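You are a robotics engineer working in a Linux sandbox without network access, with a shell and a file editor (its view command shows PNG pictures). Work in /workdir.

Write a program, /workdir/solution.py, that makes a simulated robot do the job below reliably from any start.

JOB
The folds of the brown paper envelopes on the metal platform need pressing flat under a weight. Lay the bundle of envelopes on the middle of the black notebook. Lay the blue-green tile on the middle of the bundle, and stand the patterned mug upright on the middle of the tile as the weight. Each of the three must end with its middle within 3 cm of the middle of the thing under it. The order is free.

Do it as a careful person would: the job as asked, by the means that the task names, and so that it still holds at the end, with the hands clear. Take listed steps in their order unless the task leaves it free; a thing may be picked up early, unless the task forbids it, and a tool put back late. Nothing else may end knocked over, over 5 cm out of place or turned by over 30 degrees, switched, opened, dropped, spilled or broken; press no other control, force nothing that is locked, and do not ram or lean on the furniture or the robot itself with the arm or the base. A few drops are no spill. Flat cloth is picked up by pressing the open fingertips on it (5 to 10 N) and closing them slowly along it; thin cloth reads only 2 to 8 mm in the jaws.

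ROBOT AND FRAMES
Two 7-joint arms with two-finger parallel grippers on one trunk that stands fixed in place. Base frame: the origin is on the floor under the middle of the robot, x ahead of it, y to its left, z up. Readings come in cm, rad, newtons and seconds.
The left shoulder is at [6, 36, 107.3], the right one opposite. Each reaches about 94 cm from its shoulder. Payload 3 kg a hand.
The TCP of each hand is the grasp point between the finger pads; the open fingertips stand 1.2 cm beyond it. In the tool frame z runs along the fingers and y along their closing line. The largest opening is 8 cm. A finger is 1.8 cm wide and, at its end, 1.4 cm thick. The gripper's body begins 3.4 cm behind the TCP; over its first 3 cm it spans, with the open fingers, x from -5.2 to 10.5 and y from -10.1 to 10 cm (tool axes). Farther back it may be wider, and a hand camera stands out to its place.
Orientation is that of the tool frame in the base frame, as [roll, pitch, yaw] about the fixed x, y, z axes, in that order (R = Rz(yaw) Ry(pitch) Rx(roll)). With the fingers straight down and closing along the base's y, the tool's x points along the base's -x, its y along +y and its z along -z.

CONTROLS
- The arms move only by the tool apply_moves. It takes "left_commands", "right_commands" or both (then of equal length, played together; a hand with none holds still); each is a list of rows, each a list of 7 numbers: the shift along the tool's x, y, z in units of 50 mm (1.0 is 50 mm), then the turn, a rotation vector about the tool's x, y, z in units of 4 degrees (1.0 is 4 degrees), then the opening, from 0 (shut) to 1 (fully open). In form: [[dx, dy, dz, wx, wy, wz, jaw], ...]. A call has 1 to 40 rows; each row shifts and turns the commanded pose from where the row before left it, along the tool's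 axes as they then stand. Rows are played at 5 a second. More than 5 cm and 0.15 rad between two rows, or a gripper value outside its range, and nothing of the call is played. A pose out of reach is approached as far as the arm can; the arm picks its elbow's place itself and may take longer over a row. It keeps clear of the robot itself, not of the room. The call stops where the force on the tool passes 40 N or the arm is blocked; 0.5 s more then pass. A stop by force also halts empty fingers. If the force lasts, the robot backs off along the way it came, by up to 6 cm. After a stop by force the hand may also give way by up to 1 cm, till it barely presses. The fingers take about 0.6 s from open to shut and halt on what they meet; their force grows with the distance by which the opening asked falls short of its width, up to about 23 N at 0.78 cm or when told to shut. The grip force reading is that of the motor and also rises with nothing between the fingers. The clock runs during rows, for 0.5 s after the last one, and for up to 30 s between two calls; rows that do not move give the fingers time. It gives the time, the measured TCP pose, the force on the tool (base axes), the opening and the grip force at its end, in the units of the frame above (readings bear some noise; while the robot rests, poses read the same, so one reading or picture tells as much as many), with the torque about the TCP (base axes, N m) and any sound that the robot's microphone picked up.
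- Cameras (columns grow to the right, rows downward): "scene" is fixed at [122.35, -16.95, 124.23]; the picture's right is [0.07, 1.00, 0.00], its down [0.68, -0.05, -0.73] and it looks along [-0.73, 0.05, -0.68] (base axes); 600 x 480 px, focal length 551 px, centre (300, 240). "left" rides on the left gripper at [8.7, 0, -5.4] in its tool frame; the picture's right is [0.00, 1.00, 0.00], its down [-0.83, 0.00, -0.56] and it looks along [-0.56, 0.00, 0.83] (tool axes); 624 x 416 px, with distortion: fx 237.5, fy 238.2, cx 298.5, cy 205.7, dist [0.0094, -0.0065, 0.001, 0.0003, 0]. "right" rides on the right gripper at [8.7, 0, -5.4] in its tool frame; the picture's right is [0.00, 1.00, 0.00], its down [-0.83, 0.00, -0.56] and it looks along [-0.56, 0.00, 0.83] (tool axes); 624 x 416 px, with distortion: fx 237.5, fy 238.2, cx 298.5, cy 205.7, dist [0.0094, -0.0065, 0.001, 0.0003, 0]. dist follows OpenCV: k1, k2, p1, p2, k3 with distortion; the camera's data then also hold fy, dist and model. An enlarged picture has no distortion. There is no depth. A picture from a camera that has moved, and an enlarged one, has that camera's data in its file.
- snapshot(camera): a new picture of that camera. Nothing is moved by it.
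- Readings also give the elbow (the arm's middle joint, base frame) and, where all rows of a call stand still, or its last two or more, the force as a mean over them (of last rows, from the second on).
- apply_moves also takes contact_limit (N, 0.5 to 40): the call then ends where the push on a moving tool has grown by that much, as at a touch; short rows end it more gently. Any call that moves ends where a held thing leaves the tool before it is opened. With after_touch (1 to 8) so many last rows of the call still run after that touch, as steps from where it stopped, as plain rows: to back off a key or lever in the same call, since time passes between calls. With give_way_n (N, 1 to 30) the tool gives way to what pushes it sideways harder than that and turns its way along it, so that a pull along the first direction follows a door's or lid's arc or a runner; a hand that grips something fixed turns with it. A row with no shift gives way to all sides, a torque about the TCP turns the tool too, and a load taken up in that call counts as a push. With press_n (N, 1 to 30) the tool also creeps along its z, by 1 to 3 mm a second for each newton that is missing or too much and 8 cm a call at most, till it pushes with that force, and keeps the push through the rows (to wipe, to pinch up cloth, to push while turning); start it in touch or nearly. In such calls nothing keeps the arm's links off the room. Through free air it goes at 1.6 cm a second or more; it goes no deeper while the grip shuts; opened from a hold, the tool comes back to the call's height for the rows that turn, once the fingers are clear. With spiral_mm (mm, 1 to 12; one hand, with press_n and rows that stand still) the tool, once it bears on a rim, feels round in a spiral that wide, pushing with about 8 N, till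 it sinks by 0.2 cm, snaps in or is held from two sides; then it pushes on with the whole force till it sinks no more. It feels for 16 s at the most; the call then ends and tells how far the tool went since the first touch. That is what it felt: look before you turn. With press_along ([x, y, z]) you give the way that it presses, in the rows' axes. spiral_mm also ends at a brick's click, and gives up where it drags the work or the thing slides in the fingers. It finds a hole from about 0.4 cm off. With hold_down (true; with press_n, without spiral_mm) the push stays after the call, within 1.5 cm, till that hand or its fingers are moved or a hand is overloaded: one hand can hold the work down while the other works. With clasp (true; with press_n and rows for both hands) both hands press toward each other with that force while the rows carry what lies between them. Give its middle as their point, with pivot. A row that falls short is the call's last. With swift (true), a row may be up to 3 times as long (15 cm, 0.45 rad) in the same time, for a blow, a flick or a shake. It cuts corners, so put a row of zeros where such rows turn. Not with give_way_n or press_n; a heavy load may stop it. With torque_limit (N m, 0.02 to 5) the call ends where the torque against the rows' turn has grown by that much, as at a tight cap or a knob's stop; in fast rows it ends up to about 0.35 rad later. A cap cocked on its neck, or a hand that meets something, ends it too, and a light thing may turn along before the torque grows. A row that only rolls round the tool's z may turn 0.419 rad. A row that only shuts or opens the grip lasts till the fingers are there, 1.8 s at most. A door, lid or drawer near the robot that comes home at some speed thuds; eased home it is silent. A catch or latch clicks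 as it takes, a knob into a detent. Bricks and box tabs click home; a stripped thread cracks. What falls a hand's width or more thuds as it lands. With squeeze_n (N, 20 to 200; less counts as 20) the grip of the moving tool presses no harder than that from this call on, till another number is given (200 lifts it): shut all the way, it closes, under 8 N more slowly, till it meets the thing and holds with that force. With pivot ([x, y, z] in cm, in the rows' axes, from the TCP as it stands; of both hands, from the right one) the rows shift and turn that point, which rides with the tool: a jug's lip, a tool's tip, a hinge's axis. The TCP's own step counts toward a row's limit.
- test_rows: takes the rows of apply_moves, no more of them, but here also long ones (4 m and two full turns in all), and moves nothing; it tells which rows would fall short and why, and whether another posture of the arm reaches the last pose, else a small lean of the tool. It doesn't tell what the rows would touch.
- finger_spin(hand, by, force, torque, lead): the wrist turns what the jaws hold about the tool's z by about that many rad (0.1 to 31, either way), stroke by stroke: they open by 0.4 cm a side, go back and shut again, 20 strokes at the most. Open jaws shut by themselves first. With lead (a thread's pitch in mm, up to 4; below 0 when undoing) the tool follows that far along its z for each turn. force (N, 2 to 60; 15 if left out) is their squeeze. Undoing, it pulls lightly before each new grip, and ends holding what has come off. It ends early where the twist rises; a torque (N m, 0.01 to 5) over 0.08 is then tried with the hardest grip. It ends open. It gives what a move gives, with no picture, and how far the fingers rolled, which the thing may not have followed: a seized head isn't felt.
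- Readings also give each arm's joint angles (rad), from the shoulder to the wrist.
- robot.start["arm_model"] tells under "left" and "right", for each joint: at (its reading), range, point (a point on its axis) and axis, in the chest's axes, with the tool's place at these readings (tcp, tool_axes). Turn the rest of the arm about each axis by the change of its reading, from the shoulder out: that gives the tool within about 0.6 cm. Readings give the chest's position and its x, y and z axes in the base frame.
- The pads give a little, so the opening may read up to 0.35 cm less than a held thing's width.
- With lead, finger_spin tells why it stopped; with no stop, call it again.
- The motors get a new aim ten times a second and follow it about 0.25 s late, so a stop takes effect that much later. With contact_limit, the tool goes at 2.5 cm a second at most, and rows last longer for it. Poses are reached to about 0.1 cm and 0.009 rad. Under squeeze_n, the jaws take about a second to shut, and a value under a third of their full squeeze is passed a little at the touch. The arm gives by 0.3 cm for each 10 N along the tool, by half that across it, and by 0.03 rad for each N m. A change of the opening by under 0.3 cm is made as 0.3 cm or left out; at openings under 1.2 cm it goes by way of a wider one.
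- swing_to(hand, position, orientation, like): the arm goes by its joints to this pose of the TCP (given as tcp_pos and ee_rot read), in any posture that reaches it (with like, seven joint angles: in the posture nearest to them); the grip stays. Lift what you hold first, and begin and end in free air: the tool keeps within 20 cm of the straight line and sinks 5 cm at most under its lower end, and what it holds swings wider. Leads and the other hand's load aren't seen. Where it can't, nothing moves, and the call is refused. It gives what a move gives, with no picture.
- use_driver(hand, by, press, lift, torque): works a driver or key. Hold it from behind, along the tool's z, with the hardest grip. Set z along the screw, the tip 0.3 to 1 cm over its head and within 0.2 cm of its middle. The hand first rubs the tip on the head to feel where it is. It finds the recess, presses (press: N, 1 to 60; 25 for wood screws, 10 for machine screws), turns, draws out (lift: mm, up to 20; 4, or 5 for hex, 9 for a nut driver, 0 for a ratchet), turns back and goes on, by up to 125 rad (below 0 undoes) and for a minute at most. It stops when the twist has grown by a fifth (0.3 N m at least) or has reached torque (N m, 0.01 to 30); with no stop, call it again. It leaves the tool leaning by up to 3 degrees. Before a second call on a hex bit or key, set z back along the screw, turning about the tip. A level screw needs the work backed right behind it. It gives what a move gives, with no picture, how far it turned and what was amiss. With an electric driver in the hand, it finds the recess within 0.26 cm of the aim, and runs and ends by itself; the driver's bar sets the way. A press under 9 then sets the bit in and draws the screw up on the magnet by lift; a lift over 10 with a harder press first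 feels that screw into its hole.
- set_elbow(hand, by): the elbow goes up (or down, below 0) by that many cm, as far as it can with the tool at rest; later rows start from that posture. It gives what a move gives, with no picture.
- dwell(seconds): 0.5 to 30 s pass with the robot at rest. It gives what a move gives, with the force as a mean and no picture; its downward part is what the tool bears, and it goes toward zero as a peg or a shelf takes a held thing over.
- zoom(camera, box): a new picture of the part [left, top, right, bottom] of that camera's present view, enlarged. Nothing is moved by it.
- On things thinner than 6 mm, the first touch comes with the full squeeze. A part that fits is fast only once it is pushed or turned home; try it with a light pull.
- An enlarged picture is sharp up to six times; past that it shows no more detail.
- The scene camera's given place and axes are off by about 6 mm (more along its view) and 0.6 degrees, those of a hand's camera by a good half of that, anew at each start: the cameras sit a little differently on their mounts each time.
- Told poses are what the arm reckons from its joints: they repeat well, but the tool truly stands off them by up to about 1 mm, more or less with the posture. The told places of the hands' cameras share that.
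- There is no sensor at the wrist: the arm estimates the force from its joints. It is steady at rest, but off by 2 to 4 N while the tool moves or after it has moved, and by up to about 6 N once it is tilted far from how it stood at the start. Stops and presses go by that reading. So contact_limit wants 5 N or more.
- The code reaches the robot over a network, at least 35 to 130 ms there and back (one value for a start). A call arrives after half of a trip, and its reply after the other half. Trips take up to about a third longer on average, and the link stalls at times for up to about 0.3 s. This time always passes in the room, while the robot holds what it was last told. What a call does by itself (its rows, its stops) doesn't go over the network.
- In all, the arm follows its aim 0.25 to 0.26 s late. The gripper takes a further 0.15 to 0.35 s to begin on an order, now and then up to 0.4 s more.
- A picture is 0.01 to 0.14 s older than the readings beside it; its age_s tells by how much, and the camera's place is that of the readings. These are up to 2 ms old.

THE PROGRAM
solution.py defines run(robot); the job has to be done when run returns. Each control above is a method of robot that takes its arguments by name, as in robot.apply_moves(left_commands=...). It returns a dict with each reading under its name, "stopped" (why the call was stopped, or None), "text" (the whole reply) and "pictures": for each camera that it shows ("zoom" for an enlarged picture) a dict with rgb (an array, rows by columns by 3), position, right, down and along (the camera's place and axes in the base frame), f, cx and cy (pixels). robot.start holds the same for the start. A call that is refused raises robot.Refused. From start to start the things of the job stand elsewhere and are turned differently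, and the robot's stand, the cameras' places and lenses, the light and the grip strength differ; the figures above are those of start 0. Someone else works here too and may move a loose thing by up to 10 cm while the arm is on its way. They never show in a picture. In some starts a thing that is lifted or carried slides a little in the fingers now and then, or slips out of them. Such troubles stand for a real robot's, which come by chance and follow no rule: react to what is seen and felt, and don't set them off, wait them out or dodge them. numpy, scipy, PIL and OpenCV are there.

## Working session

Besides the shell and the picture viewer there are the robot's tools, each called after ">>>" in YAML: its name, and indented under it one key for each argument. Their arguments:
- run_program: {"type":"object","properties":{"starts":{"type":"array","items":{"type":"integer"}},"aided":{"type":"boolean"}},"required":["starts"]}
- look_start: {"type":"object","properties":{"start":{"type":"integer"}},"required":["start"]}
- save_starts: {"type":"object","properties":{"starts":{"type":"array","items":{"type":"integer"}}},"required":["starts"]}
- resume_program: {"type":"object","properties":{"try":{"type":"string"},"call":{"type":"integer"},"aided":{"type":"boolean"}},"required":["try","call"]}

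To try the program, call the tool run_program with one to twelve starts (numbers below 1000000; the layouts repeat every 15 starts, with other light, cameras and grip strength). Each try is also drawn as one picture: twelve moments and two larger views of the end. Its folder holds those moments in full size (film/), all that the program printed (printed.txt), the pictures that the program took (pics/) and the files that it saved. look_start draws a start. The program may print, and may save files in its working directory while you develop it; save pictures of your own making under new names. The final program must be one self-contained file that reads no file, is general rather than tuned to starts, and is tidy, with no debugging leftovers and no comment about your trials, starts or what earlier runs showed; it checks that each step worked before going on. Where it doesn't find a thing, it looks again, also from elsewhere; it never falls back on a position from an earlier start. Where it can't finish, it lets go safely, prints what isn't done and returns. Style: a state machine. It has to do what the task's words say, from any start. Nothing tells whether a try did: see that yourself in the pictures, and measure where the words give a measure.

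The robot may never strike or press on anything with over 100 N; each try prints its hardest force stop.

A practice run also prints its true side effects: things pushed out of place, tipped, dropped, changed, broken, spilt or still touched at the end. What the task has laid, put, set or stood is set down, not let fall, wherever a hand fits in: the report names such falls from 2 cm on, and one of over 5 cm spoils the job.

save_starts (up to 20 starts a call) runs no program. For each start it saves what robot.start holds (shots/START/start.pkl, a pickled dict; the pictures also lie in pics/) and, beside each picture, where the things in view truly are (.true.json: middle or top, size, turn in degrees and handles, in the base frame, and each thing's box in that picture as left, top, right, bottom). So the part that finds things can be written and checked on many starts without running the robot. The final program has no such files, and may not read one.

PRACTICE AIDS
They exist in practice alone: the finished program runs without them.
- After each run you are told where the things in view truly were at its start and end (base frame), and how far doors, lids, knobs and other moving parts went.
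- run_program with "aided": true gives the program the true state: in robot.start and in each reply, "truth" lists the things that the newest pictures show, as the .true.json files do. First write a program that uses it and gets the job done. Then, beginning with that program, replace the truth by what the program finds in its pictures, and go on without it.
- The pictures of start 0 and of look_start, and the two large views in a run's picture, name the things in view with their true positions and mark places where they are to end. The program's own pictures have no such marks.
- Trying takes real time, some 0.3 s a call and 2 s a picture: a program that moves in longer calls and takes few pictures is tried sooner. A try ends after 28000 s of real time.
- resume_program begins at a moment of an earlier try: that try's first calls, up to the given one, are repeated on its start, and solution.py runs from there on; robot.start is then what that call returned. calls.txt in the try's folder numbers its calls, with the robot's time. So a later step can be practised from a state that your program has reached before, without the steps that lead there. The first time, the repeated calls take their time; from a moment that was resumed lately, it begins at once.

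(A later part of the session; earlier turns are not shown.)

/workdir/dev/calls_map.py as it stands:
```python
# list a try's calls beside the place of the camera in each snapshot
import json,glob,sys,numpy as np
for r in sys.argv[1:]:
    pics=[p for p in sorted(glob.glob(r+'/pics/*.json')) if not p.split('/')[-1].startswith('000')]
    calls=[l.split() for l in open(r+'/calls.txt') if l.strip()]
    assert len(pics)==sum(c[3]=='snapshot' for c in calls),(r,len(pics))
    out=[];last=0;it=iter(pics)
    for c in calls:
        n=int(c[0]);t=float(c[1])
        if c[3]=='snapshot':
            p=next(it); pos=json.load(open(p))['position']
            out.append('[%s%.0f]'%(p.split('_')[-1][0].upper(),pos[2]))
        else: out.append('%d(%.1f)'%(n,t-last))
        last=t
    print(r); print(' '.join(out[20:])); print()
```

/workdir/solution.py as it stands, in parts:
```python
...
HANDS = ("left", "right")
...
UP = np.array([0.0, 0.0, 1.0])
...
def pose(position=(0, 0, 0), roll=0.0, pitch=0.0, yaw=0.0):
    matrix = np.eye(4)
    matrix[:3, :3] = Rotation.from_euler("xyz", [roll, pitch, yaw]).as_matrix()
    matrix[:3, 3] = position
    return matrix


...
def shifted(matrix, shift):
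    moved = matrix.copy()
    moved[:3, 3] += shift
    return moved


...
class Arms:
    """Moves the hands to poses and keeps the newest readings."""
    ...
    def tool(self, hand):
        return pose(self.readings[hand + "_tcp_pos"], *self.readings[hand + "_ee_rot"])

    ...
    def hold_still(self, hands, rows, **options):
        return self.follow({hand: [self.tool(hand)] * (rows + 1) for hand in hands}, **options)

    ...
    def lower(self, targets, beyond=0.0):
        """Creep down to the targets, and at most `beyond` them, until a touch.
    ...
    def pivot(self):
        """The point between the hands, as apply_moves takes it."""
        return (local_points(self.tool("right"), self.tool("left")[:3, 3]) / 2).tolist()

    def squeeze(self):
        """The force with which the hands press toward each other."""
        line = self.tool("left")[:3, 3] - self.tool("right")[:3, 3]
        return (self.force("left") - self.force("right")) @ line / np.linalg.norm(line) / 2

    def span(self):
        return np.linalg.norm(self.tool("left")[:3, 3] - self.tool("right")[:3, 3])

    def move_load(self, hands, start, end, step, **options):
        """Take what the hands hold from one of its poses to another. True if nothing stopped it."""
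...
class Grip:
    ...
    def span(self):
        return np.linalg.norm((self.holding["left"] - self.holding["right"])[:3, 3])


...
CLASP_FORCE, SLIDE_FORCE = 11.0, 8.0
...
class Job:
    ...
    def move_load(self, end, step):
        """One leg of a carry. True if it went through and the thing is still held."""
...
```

```bash
cd /workdir && python3 dev/calls_map.py runs/029_start100[2-69] runs/029_start101[01] runs/030_start101[456] runs/030_start148577 runs/030_start552110 runs/030_start639458 runs/030_start804732 runs/030_start977654 | sed -E 's/\[[LR]9[01]\] ?//g' | cut -c1-1500
```

```text
runs/029_start1002
21(0.8) 22(5.6) 23(1.3) 24(1.5) 25(1.6) 26(5.1) [L97] [R97] 29(3.5) 30(5.7) [L87] 33(6.0) 34(4.7) [L80] [R80] 37(2.4) [L70] [R70] 40(1.6) [L66] [R66] 43(1.2) [L66] [R66] 46(1.4) 47(1.0) 48(4.1) 49(0.8) 50(1.5) 51(1.3) 52(1.9) [L65] [R65] 55(2.4) [L65] [R65] 58(2.5) [L65] [R65] 61(2.4) 62(3.0) 63(1.4) 64(1.5) 65(1.4) 66(1.9) 67(4.5) [L97] [R97] 70(5.7) 71(2.2) [R81] 74(2.3) [R71] 77(1.5) [R67] 80(1.1) [R67] 83(1.3) 84(0.8) 85(3.4) 86(0.8) 87(2.1) 88(2.5) [R68] 91(2.8) [R68] 94(2.7) [R68] 97(2.7) [R68] 100(2.7) [R68] 103(2.7) 104(3.4) 105(1.8) 106(1.3) 107(1.5) 108(1.5) 109(4.7) [L97] [R97] 112(4.0) 113(5.9) [L81] 116(1.0) [L80] 119(1.5) [L76] 122(1.1) [L76] 125(1.5) 126(0.9) 127(6.0) 128(2.1) [L70] 130(2.7) [L75] [L75] 134(1.9) [L75] [L75] 138(2.0) [L75] [L75] 142(2.0) [L75] 144(3.6) 145(2.0) 146(1.5) 147(1.6) 148(1.1) 149(6.1) [L97] [R97]

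runs/029_start1003
21(1.0) 22(4.0) 23(1.2) 24(1.4) 25(1.4) 26(1.5) 27(4.8) [L97] [R97] 30(3.7) 31(5.5) [L87] 34(5.7) 35(4.4) [L80] [R80] 38(2.2) [L70] [R70] 41(1.5) [L66] [R66] 44(1.1) [L66] [R66] 47(1.3) 48(0.8) 49(3.9) 50(0.8) 51(1.3) 52(1.2) 53(1.8) [L65] [R65] 56(2.3) [L65] [R65] 59(2.3) [L65] [R65] 62(2.3) [L65] [R65] 65(2.2) [L65] [R65] 68(2.2) 69(2.2) 70(2.0) 71(1.4) 72(1.2) 73(1.3) 74(1.6) 75(4.5) [L97] [R97] 78(5.7) 79(2.2) [R81] 82(2.2) [R71] 85(1.4) [R67] 88(0.9) [R67] 91(1.2) 92(0.7) 93(3.2) 94(0.8) 95(2.4) 96(2.3) [R68] 99(2.8) [R68] 102(2.8) [R68] 105(2.9) [R68] 108(2.8) [R68] 111(2.8) 112(3.3) 113(1.8) 114(1.2) 115(1.3) 116(1.4) 117(4.7) [L97] [R97] 120(5.5) 121(3.5) [R81] 124(0.9) [R80] 127(1.3) [R76] 130(0.9) [R76] 133(1.1) 134(0.8) 135(5.9) 136(2.0) [R70] 138(2.6) [R75] [R75] 142(1.7) [R75] [R75] 146(1.7) [R75] [R75] 150(1.7) [R75] [R75] 154(1.9) [R75] 156(3.5) 157(1.9) 158(1.4) 159(1.3) 160(1.0) 161(4.7) [L97] [R97]

runs/029_start1004
21(0.7) 22(6.1) 23(1.1) 24(1.4) 25(1.6) 26(4.7) [L97] [R97] 29(3.8) 30(5.8) [L87] 33(4.8) [L87] 36(3.8) [L87] 39(7.1) 40(0.8) 41(4.5) 42(0.7) 43(5.2) [L80] [R80] 46(2.2) [L70] [R70] 49(1.4) [L66] [R66] 52(1.9) [L66] [R66] 55(1.3) 56(0.7) 57(3.8) 58(0.8) 59(1.4) 60(1.1) 61(1.8) [L65] [R65] 64(2.1) [L65] [R65] 67(2.0) [L65] [R65] 70(2.1) [L65] [R65] 73(2.1) 74(2.7) 75(1.4) 76(1.3) 77(1.4) 78(1.5) 79(4.8) [L97] [R97] 82(5.6) 83(2.0) [R81] 86(2.2) [R71] 89(1.3) [R67] 92(1.0) [R67] 95(1.2) 96(0.7) 97(3.2) 98(0.7) 99(2.0) 100(2.3) [R68] 103(2.8) [R68] 106(2.8) [R68] 109(2.8) [R68] 112(2.8) 113(3.4) 114(2.0) 115(1.2) 116(1.3) 117(1.3) 118(4.8) [L97] [R97] 121(4.0) 122(5.7) [L81] 125(0.9) [L80] 128(1.3) [L76] 131(1.1) [L76] 134(1.2) 135(0.8) 136(6.0) 137(2.6) [L70] 139(3.3) [L75] [L75] 143(1.9) [L75] [L75] 147(1.8) [L75] [L75] 151(1.9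) [L75] 153(3.5) 154(1.9) 155(1.2) 156(1.3) 157(1.0) 158(5.9) [L97] [R97]

runs/029_start1005
21(0.8) 22(5.4) 23(1.5) 24(1.4) 25(1.6) 26(4.8) [L97] [R97] 29(3.3) 30(5.5) [L87] 33(5.7) 34(4.9) 35(4.0) [R81] 38(2.9) [R72] 41(1.5) [R68] 44(1.4) 45(1.6) 46(1.2) 47(4.6) [L97] [R97] 50(5.6) 51(1.8) [R81] 54(2.1) [R72] 57(1.4) [R68] 60(1.0) [R68] 63(1.5) 64(2.8) 65(1.0) 66(2.8) 67(1.2) 68(1.4) 69(1.8) 70(4.6) [L97] [R97] 73(5.3) [L79] [R79] 76(2.3) [L69] [R69] 79(1.7) [L65] [R65] 82(1.2) [L65] [R65] 85(1.4) 86(0.8) 87(4.0) 88(0.8) 89(1.4) 90(1.2) 91(1.8) [L64] [R64] 94(2.4) [L64] [R64] 97(2.3) [L64] [R64] 100(2.3) [L64] [R64] 103(2.3) 104(3.3) 105(1.4) 106(1.3) 107(1.4) 108(1.7) 109(5.0) [L97] [R97] 112(5.4) 113(2.8) [R78] 116(3.0) [R68] 119(1.5) [R64] 122(1.0) [R64] 125(1.4) 126(0.8) 127(3.0) 128(0.8) 129(2.0) 130(2.4) [R64] 133(2.6) [R64] 136(2.6) [R64] 139(2.6) [R64] 142(2.7) [R64] 145(2.6) 146(3.0) 147(2.0) 148(1.4) 149(1.4) 150(1.4) 151(4.8) [L97] [R97] 154(3.5) 155(6.1) [L81] 158(1.0) [L80] 161(1.5) [L76] 164(1.1) [L76] 167(1.2) 168(0.8) 169(6.0) 170(2.1) [L70] 172(2.6) [L75] [L75] 176(1.7) [L75] [L75] 180(1.8) [L75] [L75] 184(1.7) [L75] [L75] 188(1.7) [L75] 190(3.5) 191(2.0) 192(1.5) 193(1.4) 194(1.0) 195(6.0) [L97] [R97]

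runs/029_start1006
21(0.8) 22(5.4) 23(1.2) 24(1.4) 25(1.7) 26(4.8) [L97] [R97] 29(3.7) 30(5.3) [L87] 33(5.3) 34(5.2) 35(4.0) [R81] 38(2.8) [R72] 41(1.5) [R68] 44(1.1) [R68] 47(1.5) 48(2.5) 49(1.0) 50(2.5) 51(1.4) 52(1.4) 53(1.6) 54(4.9) [L97] [R97] 57(5.0) [L80] [R80] 60(2.4) [L70] [R70] 63(1.5) [L66] [R66] 66(1.2) [L66] [R66] 69(1.4) 70(0.8) 71(3.7) 72(0.8) 73(1.6) 74(1.8) 75(1.8) [L65] [R65] 78(2.1) [L65] [R65] 81(2.2) [L65] [R65] 84(2.2) [L65] [R65] 87(2.1) 88(2.9) 89(1.5) 90(1.2) 91(1.4) 92(1.6) 93(5.1) [L97] [R97] 96(5.7) 97(2.4) [R81] 100(2.3) [R71] 103(1.4) [R67] 106(1.0) [R67] 109(1.2) 110(0.9) 111(3.2) 112(0.9) 113(2.0) 114(2.4) [R68] 117(2.7) [R68] 120(2.6) [R68] 123(2.7) [R68] 126(2.6) [R68] 129(2.6) 130(3.3) 131(2.3) 132(1.2) 133(1.4) 134(1.4) 135(5.0) [L97] [R97] 138(5.6) 139(3.6) [R81] 142(1.1) [R80] 145(1.5) [R76] 148(1.0) [R76] 151(1.3) 152(0.8) 153(6.2) 154(2.0) [R70] 156(2.6) [R75] [R75] 160(1.9) [R75] [R75] 164(1.9) [R75] [R75] 168(1.9) [R75] 170(3.3) 171(2.0) 172(2.1) 173(2.1) 174(1.1) 175(4.8) [L97] [R97]

runs/029_start1009
21(1.0) 22(4.1) 23(1.2) 24(1.4) 25(1.4) 26(1.6) 27(4.8) [L97] [R97] 30(3.7) 31(5.7) [L87] 34(5.7) 35(4.5) [L80] [R80] 38(2.3) [L70] [R70] 41(1.5) [L66] [R66] 44(1.1) [L66] [R66] 47(1.3) 48(0.8) 49(3.9) 50(0.7) 51(1.4) 52(1.2) 53(2.3) [L65] [R65] 56(2.4) [L65] [R65] 59(2.3) [L65] [R65] 62(2.3) 63(3.1) 64(1.3) 65(1.4) 66(1.4) 67(1.6) 68(5.0) [L97] [R97] 71(5.8) 72(2.1) [R81] 75(2.2) [R71] 78(1.4) [R67] 81(1.0) [R67] 84(1.2) 85(0.8) 86(3.2) 87(0.8) 88(1.9) 89(2.4) [R68] 92(2.8) [R68] 95(2.8) [R68] 98(2.8) [R68] 101(3.0) 102(3.6) 103(2.0) 104(1.2) 105(1.3) 106(1.4) 107(4.8) [L97] [R97] 110(4.0) 111(5.9) [L81] 114(0.9) [L80] 117(1.3) [L76] 120(1.1) [L76] 123(1.3) 124(0.7) 125(6.2) 126(2.2) [L70] 128(2.6) [L75] [L75] 132(1.7) [L75] [L75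] 136(1.7) [L75] [L75] 140(1.7) [L75] [L75] 144(1.7) [L75] 146(3.3) 147(2.0) 148(1.2) 149(1.4) 150(0.9) 151(6.0) [L97] [R97]

runs/029_start1010
21(1.0) 22(4.8) 23(1.2) 24(1.4) 25(1.5) 26(4.6) [L97] [R97] 29(3.7) 30(5.4) [L87] 33(5.6) 34(4.5) [L80] [R80] 37(2.4) [L70] [R70] 40(1.5) [L66] [R66] 43(1.1) [L66] [R66] 46(1.3) 47(0.8) 48(3.8) 49(0.8) 50(1.4) 51(1.2) 52(1.7) [L65] [R65] 55(2.3) [L65] [R65] 58(2.4) [L65] [R65] 61(2.3) [L65] [R65] 64(2.4) 65(3.3) 66(1.4) 67(1.3) 68(1.4) 69(1.6) 70(5.0) [L97] [R97] 73(5.6) 74(2.2) [R81] 77(2.2) [R71] 80(1.6) [R67] 83(1.1) [R67] 86(1.3) 87(0.8) 88(3.3) 89(0.8) 90(2.0) 91(2.4) [R68] 94(2.8) [R67] 97(3.0) [R67] 100(3.0) [R67] 103(2.8) 104(3.2) 105(1.7) 106(1.2) 107(1.4) 108(1.4) 109(4.6) [L97] [R97] 112(5.3) 113(3.4) [R81] 116(1.0) [R80] 119(1.4) [R76] 122(1.0) [R76] 125(1.2) 126(0.8) 127(6.0) 128(2.0) [R70] 130(2.6) [R75] [R75] 134(1.9) [R75] [R75] 138(1.9) [R75] [R75] 142(1.9) [R75] 144(3.5) 145(2.0) 146(1.2) 147(1.4) 148(1.0) 149(4.8) [L97] [R97]

runs/029_start1011
21(0.8) 22(3.3) 23(1.3) 24(1.4) 25(1.4) 26(1.6) 27(4.6) [L98] [R98] 30(3.4) 31(3.8) [L82] [R92] 34(2.8) 35(0.9) 36(5.6) 37(1.2) 38(1.4) 39(1.6) 40(3.9) [L97] [R97] 43(3.3) 44(5.8) [L87] 47(5.8) 48(4.7) [L80] [R80] 51(2.4) [L70] [R70] 54(1.6) [L66] [R66] 57(1.2) [L66] [R66] 60(1.4) 61(0.8) 62(4.1) 63(0.8) 64(1.4) 65(1.2) 66(1.8) [L65] [R65] 69(2.4) [L65] [R65] 72(2.3) [L65] [R65] 75(2.4) 76(3.2) 77(1.4) 78(1.4) 79(1.4) 80(1.6) 81(4.6) [L97] [R97] 84(5.7) 85(1.8) [R81] 88(2.3) [R71] 91(1.5) [R67] 94(1.1) [R67] 97(1.3) 98(0.8) 99(3.2) 100(0.8) 101(1.8) 102(2.4) [R68] 105(2.7) [R68] 108(2.6) [R68] 111(2.7) [R68] 114(2.6) 115(3.6) 116(2.4) 117(1.3) 118(1.4) 119(1.4) 120(4.6) [L97] [R97] 123(3.6) 124(6.0) [L81] 127(1.0) [L80] 130(1.5) [L76] 133(1.0) [L76] 136(1.2) 137(0.8) 138(6.0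) 139(2.1) [L70] 141(2.6) [L75] [L75] 145(1.7) [L75] [L75] 149(1.8) [L75] [L75] 153(1.8) [L75] [L75] 157(1.7) [L75] 159(3.5) 160(2.1) 161(1.2) 162(1.4) 163(1.0) 164(6.0) [L97] [R97]

runs/030_start1014
21(0.9) 22(4.9) 23(1.1) 24(1.4) 25(1.5) 26(4.9) [L97] [R97] 29(3.7) 30(5.6) [L87] 33(5.7) 34(4.4) [L80] [R80] 37(2.5) [L70] [R70] 40(1.5) [L66] [R66] 43(1.6) 44(1.4) 45(1.4) 46(4.3) [L97] [R97] 49(5.0) [L80] [R80] 52(2.2) [L70] [R70] 55(1.4) [L66] [R66] 58(1.0) [L66] [R66] 61(1.4) 62(0.7) 63(3.7) 64(0.7) 65(1.4) 66(1.1) 67(1.8) [L65] [R65] 70(2.3) [L65] [R65] 73(2.2) [L65] [R65] 76(2.2) [L65] [R65] 79(2.2) 80(2.9) 81(1.4) 82(1.2) 83(1.3) 84(1.6) 85(4.3) [L97] [R97] 88(5.8) 89(2.2) [R81] 92(2.2) [R71] 95(1.4) [R67] 98(1.0) [R67] 101(1.4) 102(0.8) 103(3.2) 104(0.8) 105(1.9) 106(2.4) [R68] 109(2.8) [R68] 112(2.8) [R68] 115(2.8) [R68] 118(2.8) 119(3.4) 120(1.7) 121(1.2) 122(1.3) 123(1.4) 124(4.8) [L97] [R97] 127(3.9) 128(5.8) [L81] 131(0.9) [L80] 134(1.3) [L76] 137(1.0) [L76] 140(1.2) 141(0.8) 142(6.0) 143(2.1) [L70] 145(2.5) [L75] [L75] 149(1.7) [L75] [L75] 153(1.7) [L75] [L75] 157(1.7) [L75] [L75] 161(1.7) [L75] 163(3.5) 164(1.8) 165(1.1) 166(1.6) 167(1.0) 168(5.7) [L97] [R97] 171(3.7) 172(5.5) 175(5.8)

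runs/030_start1015
21(1.0) 22(4.1) 23(1.2) 24(1.3) 25(1.4) 26(1.7) 27(4.9) [L97] [R97] 30(3.8) 31(5.5) [L87] 34(5.7) 35(4.6) [L80] [R80] 38(2.4) [L70] [R70] 41(1.8) 42(1.4) 43(1.2) 44(4.5) [L97] [R97] 47(5.1) [L80] [R80] 50(2.3) [L70] [R70] 53(1.5) [L66] [R66] 56(1.1) [L66] [R66] 59(1.3) 60(0.8) 61(3.9) 62(0.8) 63(1.4) 64(1.3) 65(1.8) [L65] [R65] 68(2.1) [L65] [R65] 71(2.1) [L65] [R65] 74(2.1) [L65] [R65] 77(2.2) 78(3.3) 79(1.5) 80(1.4) 81(1.4) 82(1.8) 83(4.5) [L97] [R97] 86(5.8) 87(2.2) [R81] 90(2.3) [R71] 93(1.5) [R67] 96(1.1) [R67] 99(1.6) 100(0.8) 101(3.2) 102(0.8) 103(1.8) 104(2.5) [R68] 107(2.8) [R68] 110(2.8) [R68] 113(2.9) [R68] 116(2.9) [R68] 119(2.9) 120(3.5) 121(1.8) 122(1.2) 123(1.4) 124(1.4) 125(4.9) [L97] [R97] 128(4.0) 129(5.9) [L81] 132(1.0) [L80] 135(1.4) [L76] 138(1.1) [L76] 141(1.3) 142(0.8) 143(6.1) 144(2.0) [L70] 146(2.6) [L75] [L75] 150(1.7) [L75] [L75] 154(1.7) [L75] [L75] 158(1.8) [L75] [L75] 162(1.8) [L75] 164(3.3) 165(2.0) 166(1.2) 167(1.4) 168(1.0) 169(6.2) [L97] [R97]

runs/030_start1016
21(0.8) 22(5.4) 23(1.2) 24(1.4) 25(1.5) 26(4.8) [L97] [R97] 29(4.2) 30(5.3) [L87] 33(5.6) 34(4.4) [L80] [R80] 37(3.0) [L70] [R70] 40(1.4) [L66] [R66] 43(1.0) [L66] [R66] 46(1.3) 47(0.8) 48(3.9) 49(0.8) 50(1.3) 51(1.2) 52(1.8) [L65] [R65] 55(2.3) [L65] [R65] 58(2.3) [L65] [R65] 61(2.5) 62(2.8) 63(1.6) 64(1.4) 65(1.3) 66(1.6) 67(4.6) [L97] [R97] 70(5.8) 71(2.1) [R81] 74(2.3) [R71] 77(1.5) [R67] 80(1.0) [R67] 83(1.2) 84(0.8) 85(3.5) 86(0.7) 87(1.8) 88(2.4) [R68] 91(2.8) [R68] 94(2.8) [R68] 97(2.9) [R68] 100(2.8) 101(3.6) 102(2.0) 103(1.2) 104(1.3) 105(1.4) 106(4.9) [L97] [R97] 109(5.6) 110(3.3) [R81] 113(1.0) [R80] 116(1.4) [R76] 119(1.0) [R76] 122(1.3) 123(0.8) 124(6.0) 125(2.2) [R70] 127(2.6) [R75] [R75] 131(1.7) [R75] [R75] 135(1.7) [R75] [R75] 139(1.7) [R75]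 [R75] 143(1.7) [R75] 145(3.5) 146(2.4) 147(1.1) 148(1.4) 149(1.0) 150(4.7) [L97] [R97]

runs/030_start148577
21(1.0) 22(4.5) 23(1.2) 24(1.3) 25(1.5) 26(4.6) [L97] [R97] 29(3.5) 30(5.3) [L87] 33(5.5) 34(4.6) [L80] [R80] 37(2.2) [L70] [R70] 40(1.5) [L66] [R66] 43(1.3) [L66] [R66] 46(1.2) 47(0.8) 48(3.9) 49(0.8) 50(1.3) 51(1.2) 52(1.7) [L65] [R65] 55(2.0) [L65] [R65] 58(2.0) [L65] [R65] 61(2.0) [L65] [R65] 64(2.1) 65(3.0) 66(1.3) 67(1.4) 68(1.3) 69(1.6) 70(4.9) [L97] [R97] 73(5.6) 74(1.8) [R81] 77(2.2) [R71] 80(1.4) [R67] 83(1.0) [R67] 86(1.2) 87(0.7) 88(3.3) 89(0.7) 90(1.9) 91(2.4) [R68] 94(2.9) [R68] 97(2.8) [R68] 100(2.8) [R68] 103(3.0) 104(2.7) 105(1.2) 106(2.0) 107(1.1) 108(1.4) 109(1.3) 110(4.6) [L97] [R97] 113(5.4) 114(3.6) [R81] 117(1.0) [R80] 120(1.4) [R76] 123(0.9) [R76] 126(1.2) 127(0.8) 128(5.9) 129(2.0) [R70] 131(2.6) [R75] [R75] 135(1.9) [R75] [R75] 139(1.9) [R75] [R75] 143(0.9) [R76] [R76] 147(1.9) [R76] 149(3.2) 150(2.0) 151(1.3) 152(1.3) 153(0.8) 154(4.5) [L97] [R97]

runs/030_start552110
21(0.9) 22(4.7) 23(1.9) 24(1.5) 25(1.5) 26(4.7) [L97] [R97] 29(3.6) 30(5.4) [L87] 33(5.6) 34(4.4) [L80] [R80] 37(2.3) [L70] [R70] 40(1.5) [L66] [R66] 43(1.7) 44(1.4) 45(1.4) 46(4.3) [L97] [R97] 49(5.0) [L80] [R80] 52(2.4) [L70] [R70] 55(1.6) [L66] [R66] 58(1.1) [L66] [R66] 61(1.3) 62(0.7) 63(3.5) 64(0.9) 65(1.3) 66(1.2) 67(1.7) [L65] [R65] 70(2.1) [L65] [R65] 73(2.0) [L65] [R65] 76(2.0) [L65] [R65] 79(2.1) 80(2.9) 81(1.4) 82(1.3) 83(1.4) 84(1.5) 85(4.6) [L97] [R97] 88(5.6) 89(2.0) [R81] 92(2.2) [R71] 95(1.4) [R67] 98(1.0) [R67] 101(1.2) 102(0.8) 103(3.1) 104(0.7) 105(2.0) 106(1.5) 107(1.9) 108(1.2) 109(1.3) 110(1.4) 111(4.7) [L97] [R97] 114(5.9) 115(2.1) [R80] 118(2.2) [R69] 121(1.3) [R65] 124(1.0) [R65] 127(1.4) 128(0.7) 129(3.1) 130(0.7) 131(2.0) 132(2.3) [R66] 135(2.8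) [R66] 138(2.8) [R66] 141(2.8) [R66] 144(2.9) 145(2.5) 146(1.3) 147(1.9) 148(1.2) 149(1.5) 150(1.3) 151(4.8) [L97] [R97] 154(5.5) 155(3.5) [R81] 158(1.0) [R80] 161(1.4) [R76] 164(0.9) [R76] 167(1.2) 168(0.8) 169(5.9) 170(2.0) [R70] 172(2.6) [R75] [R75] 176(1.9) [R75] [R75] 180(1.8) [R75] [R75] 184(0.9) [R75] [R75] 188(1.9) [R75] 190(3.1) 191(2.0) 192(1.1) 193(1.4) 194(1.1) 195(4.7) [L97] [R97]

runs/030_start639458
21(1.0) 22(4.7) 23(1.3) 24(1.4) 25(1.6) 26(4.7) [L97] [R97] 29(4.0) 30(5.2) [L87] 33(5.4) 34(5.3) [L80] [R80] 37(3.1) [L70] [R70] 40(1.6) [L66] [R66] 43(1.1) [L66] [R66] 46(1.3) 47(0.8) 48(3.9) 49(0.7) 50(1.4) 51(1.2) 52(1.8) [L65] [R65] 55(2.3) [L65] [R65] 58(2.3) [L65] [R65] 61(2.2) 62(2.8) 63(1.4) 64(1.2) 65(1.4) 66(1.7) 67(5.3) [L97] [R97] 70(5.6) 71(2.4) [R81] 74(2.2) [R71] 77(1.4) [R67] 80(1.1) [R67] 83(1.2) 84(0.7) 85(3.4) 86(0.7) 87(2.0) 88(2.4) [R68] 91(2.8) [R68] 94(2.8) [R68] 97(2.9) [R68] 100(2.9) 101(3.2) 102(1.8) 103(1.2) 104(1.4) 105(1.3) 106(4.6) [L97] [R97] 109(3.9) 110(5.8) [L81] 113(1.0) [L80] 116(1.5) [L76] 119(1.0) [L76] 122(1.2) 123(0.8) 124(6.0) 125(1.9) [L71] 127(2.6) [L75] [L75] 131(2.1) [L75] [L75] 135(1.9) [L75] [L75] 139(1.9) [L75] [L75] 143(1.8) [L75] 145(3.6) 146(1.9) 147(1.2) 148(1.4) 149(1.0) 150(5.7) [L97] [R97]

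runs/030_start804732
21(1.0) 22(3.9) 23(1.2) 24(1.4) 25(1.4) 26(1.6) 27(4.6) [L97] [R97] 30(3.6) 31(5.6) [L87] 34(5.8) 35(4.5) [L80] [R80] 38(2.3) [L70] [R70] 41(1.7) [L66] [R66] 44(1.1) [L66] [R66] 47(1.3) 48(0.8) 49(3.8) 50(0.8) 51(1.3) 52(1.2) 53(1.8) [L65] [R65] 56(2.3) [L65] [R65] 59(2.3) [L65] [R65] 62(2.3) 63(2.9) 64(1.6) 65(1.4) 66(1.4) 67(1.6) 68(4.4) [L97] [R97] 71(5.5) 72(2.0) [R81] 75(2.2) [R71] 78(1.4) [R67] 81(1.0) [R67] 84(1.4) 85(0.8) 86(3.0) 87(0.8) 88(2.0) 89(2.4) [R68] 92(2.8) [R68] 95(2.8) [R68] 98(2.9) [R68] 101(2.9) 102(2.7) 103(2.0) 104(1.4) 105(1.4) 106(1.4) 107(4.5) [L97] [R97] 110(3.9) 111(5.9) [L81] 114(0.9) [L80] 117(1.5) [L76] 120(1.0) [L76] 123(1.3) 124(0.7) 125(6.0) 126(2.0) [L70] 128(2.6) [L75] [L75] 132(1.9) [L75] [L75] 136(1.9) [L75] [L75] 140(2.1) [L75] 142(3.1) 143(2.0) 144(1.4) 145(1.4) 146(1.0) 147(6.0) [L97] [R97]

runs/030_start977654
21(1.0) 22(3.9) 23(1.2) 24(1.2) 25(1.3) 26(1.6) 27(4.7) [L97] [R97] 30(3.6) 31(5.6) [L87] 34(5.8) 35(4.4) [L80] [R80] 38(2.2) [L70] [R70] 41(1.5) [L66] [R66] 44(1.3) [L66] [R66] 47(1.4) 48(0.7) 49(3.8) 50(0.7) 51(1.4) 52(1.1) 53(1.8) [L65] [R65] 56(2.0) [L65] [R65] 59(2.0) [L65] [R65] 62(2.0) [L65] [R65] 65(2.0) 66(2.9) 67(1.4) 68(1.3) 69(1.4) 70(1.5) 71(4.4) [L97] [R97] 74(5.5) 75(1.9) [R81] 78(2.2) [R71] 81(1.4) [R67] 84(1.1) [R67] 87(1.5) 88(0.7) 89(2.8) 90(0.8) 91(1.9) 92(2.4) [R68] 95(2.9) [R68] 98(2.7) [R68] 101(2.8) [R68] 104(2.7) 105(2.9) 106(1.3) 107(1.8) 108(1.1) 109(1.4) 110(1.3) 111(4.6) [L97] [R97] 114(3.9) 115(5.7) [L81] 118(1.0) [L80] 121(1.4) [L76] 124(1.7) 125(1.3) 126(0.8) 127(5.7) [L97] [R97] 130(3.7) 131(5.5) [L87] 134(3.4) [L87] 137(4.1) 138(0.8) 139(2.3) 140(0.8) 141(1.0) 142(5.7) [L81] 145(0.9) [L80] 148(1.3) [L76] 151(1.0) [L76] 154(1.2) 155(0.7) 156(6.0) 157(2.1) [L70] 159(2.5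) [L75] [L75] 163(1.9) [L75] [L75] 167(1.9) [L75] [L75] 171(1.0) [L76] [L76] 175(1.9) [L76] 177(3.0) 178(2.0) 179(1.1) 180(1.4) 181(0.7) 182(5.6) [L97] [R97]
```

View /workdir/runs/034_start1007/film.png

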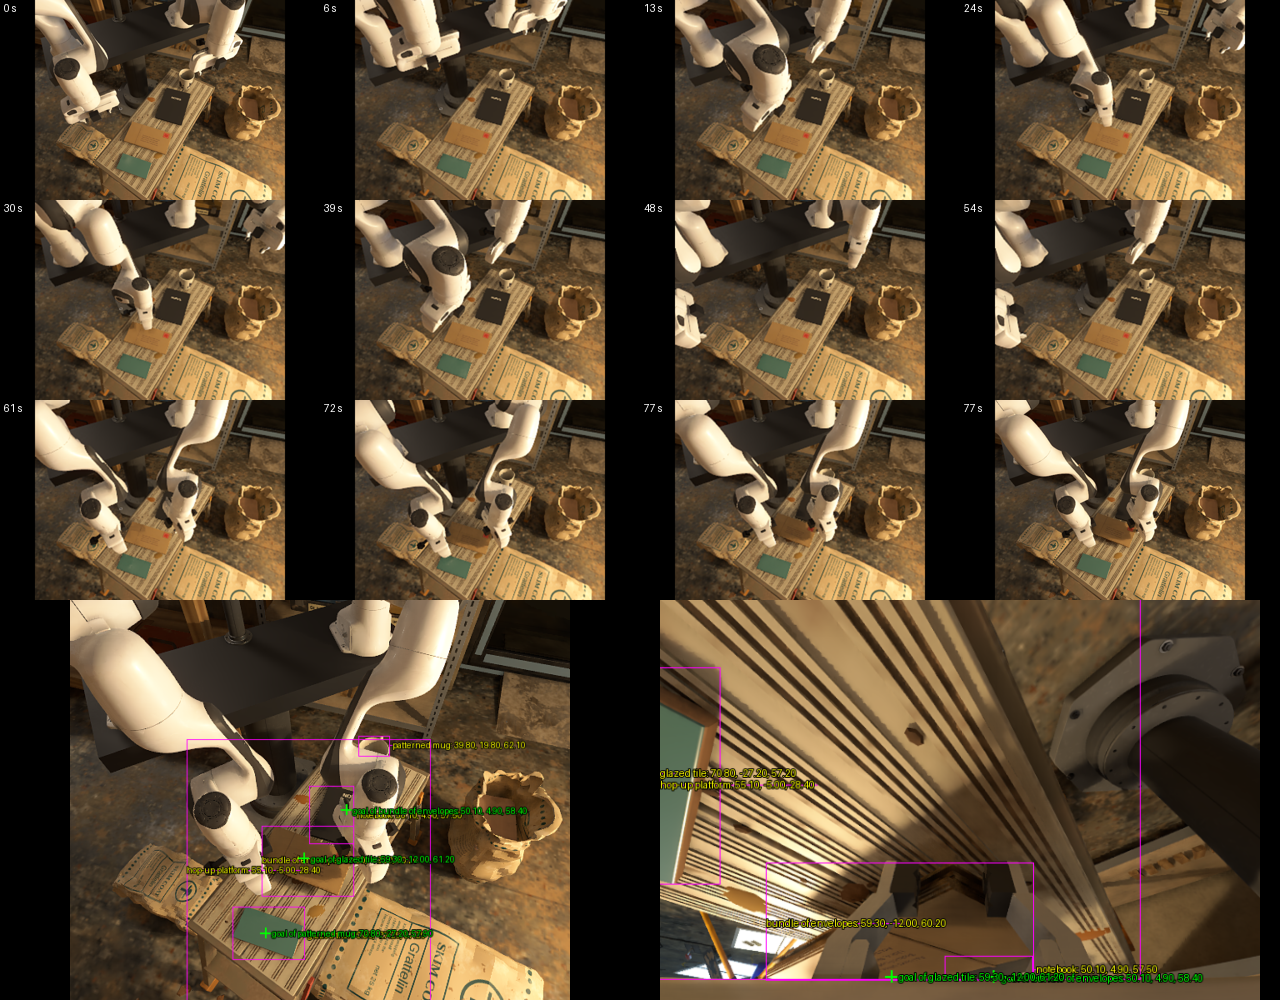

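```bash
cd /workdir && (cat dev/final_v1.py; cat <<'EOF'


def run(robot):
    arms = Arms(robot)
    arms.opening.update(dict.fromkeys(HANDS, 3.0))
    def tell(label):
        r = robot.snapshot(camera="scene")
        tr = r.get("truth", [])
        tr = tr["things"] if isinstance(tr, dict) else tr
        b = [(t["centre"], t["yaw"], t["tilt"]) for t in tr if "bundle" in t["name"]]
        print(label, "squeeze %.1f span %.2f" % (arms.squeeze(), arms.span()), "z", arms.tool("left")[2, 3], b, (arms.readings["stopped"] or "")[:70])
    tell("at the stop")
    arms.readings = robot.dwell(seconds=1.0)
    tell("after dwell")
    for i in range(3):
        arms.hold_still(HANDS, 3, clasp=True, press_n=CLASP_FORCE, pivot=arms.pivot())
        tell("clasp %d" % i)
    start = pose((arms.tool("left")[:3, 3] + arms.tool("right")[:3, 3]) / 2)
    for i in range(2):
        end = shifted(start, np.array([-2.0, 4.0, 0.0]))
        arms.move_load(HANDS, start, end, 1.0, clasp=True, press_n=CLASP_FORCE)
        start = end
        tell("leg %d" % i)
    arms.lower({h: shifted(arms.tool(h), -1.4 * UP) for h in HANDS}, 1.5)
    tell("lowered")
EOF
) > solution.py && python3 -c "import ast;ast.parse(open('solution.py').read())" && sed -n 686,694p solution.py && sed -n 815,872p solution.py
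```

```text
# ---------------------------------------------------------------- arms

ROW_SHIFT, ROW_TURN, MAX_ROWS = 5.0, np.radians(4), 40
FAST, CAREFUL, CREEP = 3.0, 0.5, 0.15  # cm a row
TOUCH_FORCE = 7.0
POSTURE = [0.0, 0.3, 0.0, 2.3, 0.0, 0.6, 0.0]  # elbow up, upper arm and forearm untwisted
MOST_TWIST = {2: 1.2, 4: 1.8}  # of these two joints


# ---------------------------------------------------------------- planning

CORNER_OPENING, CORNER_GAP = 3.0, 0.7
MUG_OPENING, MUG_GRIP_DEPTH, MUG_LEAN = 3.2, 2.3, np.radians(6.5)
TIP_CLEARANCE, CARRY_CLEARANCE = 0.12, 1.4
LEAST_ROOM, LEAST_REACH = 0.25, 1.5


@dataclass(eq=False)
class Grip:
    """How a thing is held: tool poses in the thing's frame, when holding and when open round it."""
    holding: dict
    around: dict
    opening: float
    cost: float

    def span(self):
        return np.linalg.norm((self.holding["left"] - self.holding["right"])[:3, 3])


@dataclass
class Plan:
    """One thing to be carried at `carry_z` from its place to a goal, or slid there if that is 0."""
    name: str
    grip: Grip
    start: np.ndarray
    goal: np.ndarray
    carry_z: float = 0.0
    score: float = 0.0
    hands: tuple = field(init=False)

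    def __post_init__(self):
        self.hands = tuple(self.grip.holding)

    def raised(self, place):
        return pose((*place[:2, 3], self.carry_z), yaw=yaw_of(place))


def tips_at(point, heading, lean, tool_x=0.0):
    """Tool pose with the fingertips' line at `tool_x` over a point and their lowest edge at its height."""
    tool = tool_down((0, 0, 0), heading, lean)
    tool[:3, 3] = point - tool[:3, :3] @ [tool_x, 0, TIP]
    tool[2, 3] = point[2] + TIP * np.cos(lean) + FINGER_HALF_WIDTH * abs(np.sin(lean))
    return tool


def bundle_grips():
    """Each hand straddles one of two opposite corners, so that the pads bear on the sides."""
    for corner, rise, lean in itertools.product(corners(BUNDLE, TIP_CLEARANCE), (0, 0.35), np.radians([8, 16])):
        holding, around = {}, {}
        for hand in HANDS:
            apex = corner * [SIDE[hand], SIDE[hand], 1] + rise * UP
            outward = np.sign(apex) * [1, 1, 0] / np.sqrt(2)
            heading = np.arctan2(outward[1], outward[0])
            holding[hand] = tips_at(apex - outward * CORNER_OPENING / 2, heading, lean, -FINGER_HALF_WIDTH)
            around[hand] = shifted(holding[hand], outward * CORNER_GAP * np.sqrt(2))
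        yield Grip(holding, around, CORNER_OPENING, 15 * rise + 2 * lean)
```

>>> resume_program:
  try: "029_start1007"
  call: 55
  aided: true

```text
start 1007: the program ran to its end; ended at 90 s after 15 calls; force stops 0; side effects: envelope bundle is still touched; picture: runs/042_start1007/film.png
truly, at the start (base frame, cm): bundle of envelopes middle [61.1, -15.5, 57.5], turned 45.0 degrees; notebook middle [50.1, 4.9, 57.5], turned 45.0 degrees; glazed tile middle [70.8, -27.2, 57.2], turned 45.0 degrees; patterned mug middle [39.8, 19.8, 62.1], turned 127.0 degrees
truly, at the end (base frame, cm): bundle of envelopes middle [55.3, -4.1, 58.9], turned 40.0 degrees; notebook middle [50.1, 4.9, 57.5], turned 45.0 degrees; glazed tile middle [70.8, -27.2, 57.2], turned 45.0 degrees; patterned mug middle [39.8, 19.8, 62.1], turned 127.0 degrees; hop-up platform middle [55.1, -5.0, 28.4], turned -59.0 degrees
at the stop squeeze 2.6 span 24.28 z 60.99 [([59.3, -12.1, 60.2], 41.0, 1)] stopped in row 6 (right hand): the held thing left the tool; the comma
after dwell squeeze 4.0 span 24.27 z 60.97 [([59.2, -12.1, 60.2], 41.0, 1)] 
clasp 0 squeeze 10.5 span 24.13 z 61.01 [([59.3, -12.1, 60.2], 40.0, 1)] 
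clasp 1 squeeze 11.4 span 24.12 z 61.04 [([59.3, -12.1, 60.2], 40.0, 1)] 
clasp 2 squeeze 11.0 span 24.13 z 61.05 [([59.3, -12.1, 60.2], 40.0, 1)] 
leg 0 squeeze 10.3 span 24.14 z 61.04 [([57.3, -8.1, 60.2], 40.0, 1)] 
leg 1 squeeze 11.7 span 24.13 z 60.93 [([55.3, -4.1, 60.1], 40.0, 1)] 
lowered squeeze 3.8 span 24.21 z 59.64 [([55.3, -4.1, 58.9], 40.0, 2)] stopped in row 12 (right hand): the force on the tool changed by as mu
```

>>> resume_program:
  try: "029_start1012"
  call: 71
  aided: true

```text
start 1012: the program ran to its end; ended at 104 s after 15 calls; force stops 0; side effects: envelope bundle is still touched; picture: runs/043_start1012/film.png
truly, at the start (base frame, cm): bundle of envelopes middle [57.7, -9.3, 57.5], turned 45.0 degrees; notebook middle [46.6, 8.5, 57.5], turned 45.0 degrees; glazed tile middle [66.9, -20.3, 57.2], turned 45.0 degrees; patterned mug middle [27.5, 19.0, 62.1], turned 127.0 degrees
truly, at the end (base frame, cm): bundle of envelopes middle [47.5, -0.6, 58.9], turned 42.0 degrees; notebook middle [46.6, 8.5, 57.5], turned 45.0 degrees; glazed tile middle [66.9, -20.3, 57.2], turned 45.0 degrees; patterned mug middle [27.5, 19.0, 62.1], turned 127.0 degrees; hop-up platform middle [51.6, -1.4, 28.4], turned -59.0 degrees
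at the stop squeeze 2.3 span 24.25 z 60.85 [([51.7, -8.6, 60.1], 45.0, 0)] stopped in row 6 (left hand): the held thing left the tool; the comman
after dwell squeeze 2.9 span 24.28 z 60.88 [([51.7, -8.6, 60.1], 45.0, 0)] 
clasp 0 squeeze 10.2 span 24.15 z 60.9 [([51.8, -8.5, 60.1], 44.0, 1)] 
clasp 1 squeeze 10.8 span 24.14 z 60.88 [([51.8, -8.5, 60.1], 44.0, 1)] 
clasp 2 squeeze 11.7 span 24.13 z 60.85 [([51.7, -8.5, 60.1], 44.0, 1)] 
leg 0 squeeze 9.7 span 24.11 z 60.86 [([49.8, -4.5, 60.1], 44.0, 0)] 
leg 1 squeeze 10.7 span 24.08 z 60.88 [([47.8, -0.5, 60.1], 44.0, 1)] 
lowered squeeze 9.9 span 24.89 z 59.75 [([47.5, -0.5, 58.9], 42.0, 1)] stopped in row 11 (right hand): the force on the tool changed by as mu
```

>>> resume_program:
  try: "029_start1007"
  call: 107
  aided: true

```text
start 1007: the program ran to its end; ended at 153 s after 15 calls; force stops 0; side effects: envelope bundle is still touched; picture: runs/044_start1007/film.png
truly, at the start (base frame, cm): bundle of envelopes middle [61.1, -15.5, 57.5], turned 45.0 degrees; notebook middle [50.1, 4.9, 57.5], turned 45.0 degrees; glazed tile middle [70.8, -27.2, 57.2], turned 45.0 degrees; patterned mug middle [39.8, 19.8, 62.1], turned 127.0 degrees
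truly, at the end (base frame, cm): bundle of envelopes middle [58.3, -13.4, 57.5], turned 40.0 degrees; notebook middle [50.1, 4.9, 57.5], turned 45.0 degrees; glazed tile middle [70.8, -27.2, 57.2], turned 45.0 degrees; hop-up platform middle [55.1, -5.0, 28.4], turned -59.0 degrees
at the stop squeeze 0.9 span 24.37 z 60.86 [([58.3, -13.4, 57.5], 40.0, 0)] stopped in row 4 (right hand): the held thing left the tool; the comma
after dwell squeeze 0.3 span 24.29 z 60.85 [([58.3, -13.4, 57.5], 40.0, 0)] 
clasp 0 squeeze 1.7 span 22.31 z 60.85 [([58.3, -13.4, 57.5], 40.0, 0)] 
clasp 1 squeeze 1.7 span 20.72 z 60.86 [([58.3, -13.4, 57.5], 40.0, 0)] 
clasp 2 squeeze 0.8 span 19.00 z 60.85 [([58.3, -13.4, 57.5], 40.0, 0)] 
leg 0 squeeze 1.3 span 15.91 z 60.91 [([58.3, -13.4, 57.5], 40.0, 0)] 
leg 1 squeeze 1.2 span 13.54 z 60.85 [([58.3, -13.4, 57.5], 40.0, 0)] 
lowered squeeze 0.5 span 13.42 z 59.52 [([58.3, -13.4, 57.5], 40.0, 0)] stopped in row 12 (right hand): the force on the tool changed by as mu
```

>>> resume_program:
  try: "029_start1008"
  call: 52
  aided: true

```text
start 1008: the program ran to its end; ended at 87 s after 15 calls; force stops 0; side effects: notebook was pushed out of place; hop up is still touched; envelope bundle is still touched; picture: runs/045_start1008/film.png
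truly, at the start (base frame, cm): bundle of envelopes middle [62.6, -5.4, 57.5], turned 45.0 degrees; notebook middle [49.4, 9.9, 57.5], turned 57.0 degrees; glazed tile middle [75.2, -21.9, 57.2], turned 45.0 degrees; patterned mug middle [31.1, 23.7, 62.1], turned 127.0 degrees
truly, at the end (base frame, cm): bundle of envelopes middle [58.7, 2.6, 57.5], turned 42.0 degrees; notebook middle [46.8, 15.4, 57.5], turned 52.0 degrees; glazed tile middle [75.2, -21.9, 57.2], turned 45.0 degrees; patterned mug middle [31.1, 23.7, 62.1], turned 127.0 degrees; hop-up platform middle [55.1, 2.1, 28.4], turned -60.0 degrees
at the stop squeeze -0.3 span 24.54 z 58.25 [([62.7, -5.6, 57.5], 43.0, 0)] stopped in row 2 (left hand): the held thing left the tool; the comman
after dwell squeeze -0.3 span 24.48 z 58.27 [([62.7, -5.6, 57.5], 43.0, 0)] 
clasp 0 squeeze 11.0 span 24.19 z 58.27 [([62.8, -5.5, 57.5], 42.0, 0)] 
clasp 1 squeeze 10.9 span 24.19 z 58.27 [([62.8, -5.5, 57.5], 42.0, 0)] 
clasp 2 squeeze 10.8 span 24.19 z 58.27 [([62.8, -5.5, 57.5], 42.0, 0)] 
leg 0 squeeze 8.8 span 24.17 z 58.24 [([60.8, -1.6, 57.6], 43.0, 0)] 
leg 1 squeeze 9.6 span 24.23 z 58.25 [([58.7, 2.6, 57.6], 42.0, 0)] 
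lowered squeeze 1.8 span 24.49 z 58.23 [([58.7, 2.6, 57.5], 42.0, 0)] stopped in row 3 (right hand): the force on the tool changed by as muc
```

```bash
cd /workdir && cp solution.py dev/exp_reclasp.py && cp dev/final_v1.py solution.py && md5sum solution.py
```

```text
2cc76a77e7dc2ac81af9bca073c93c95  solution.py
```

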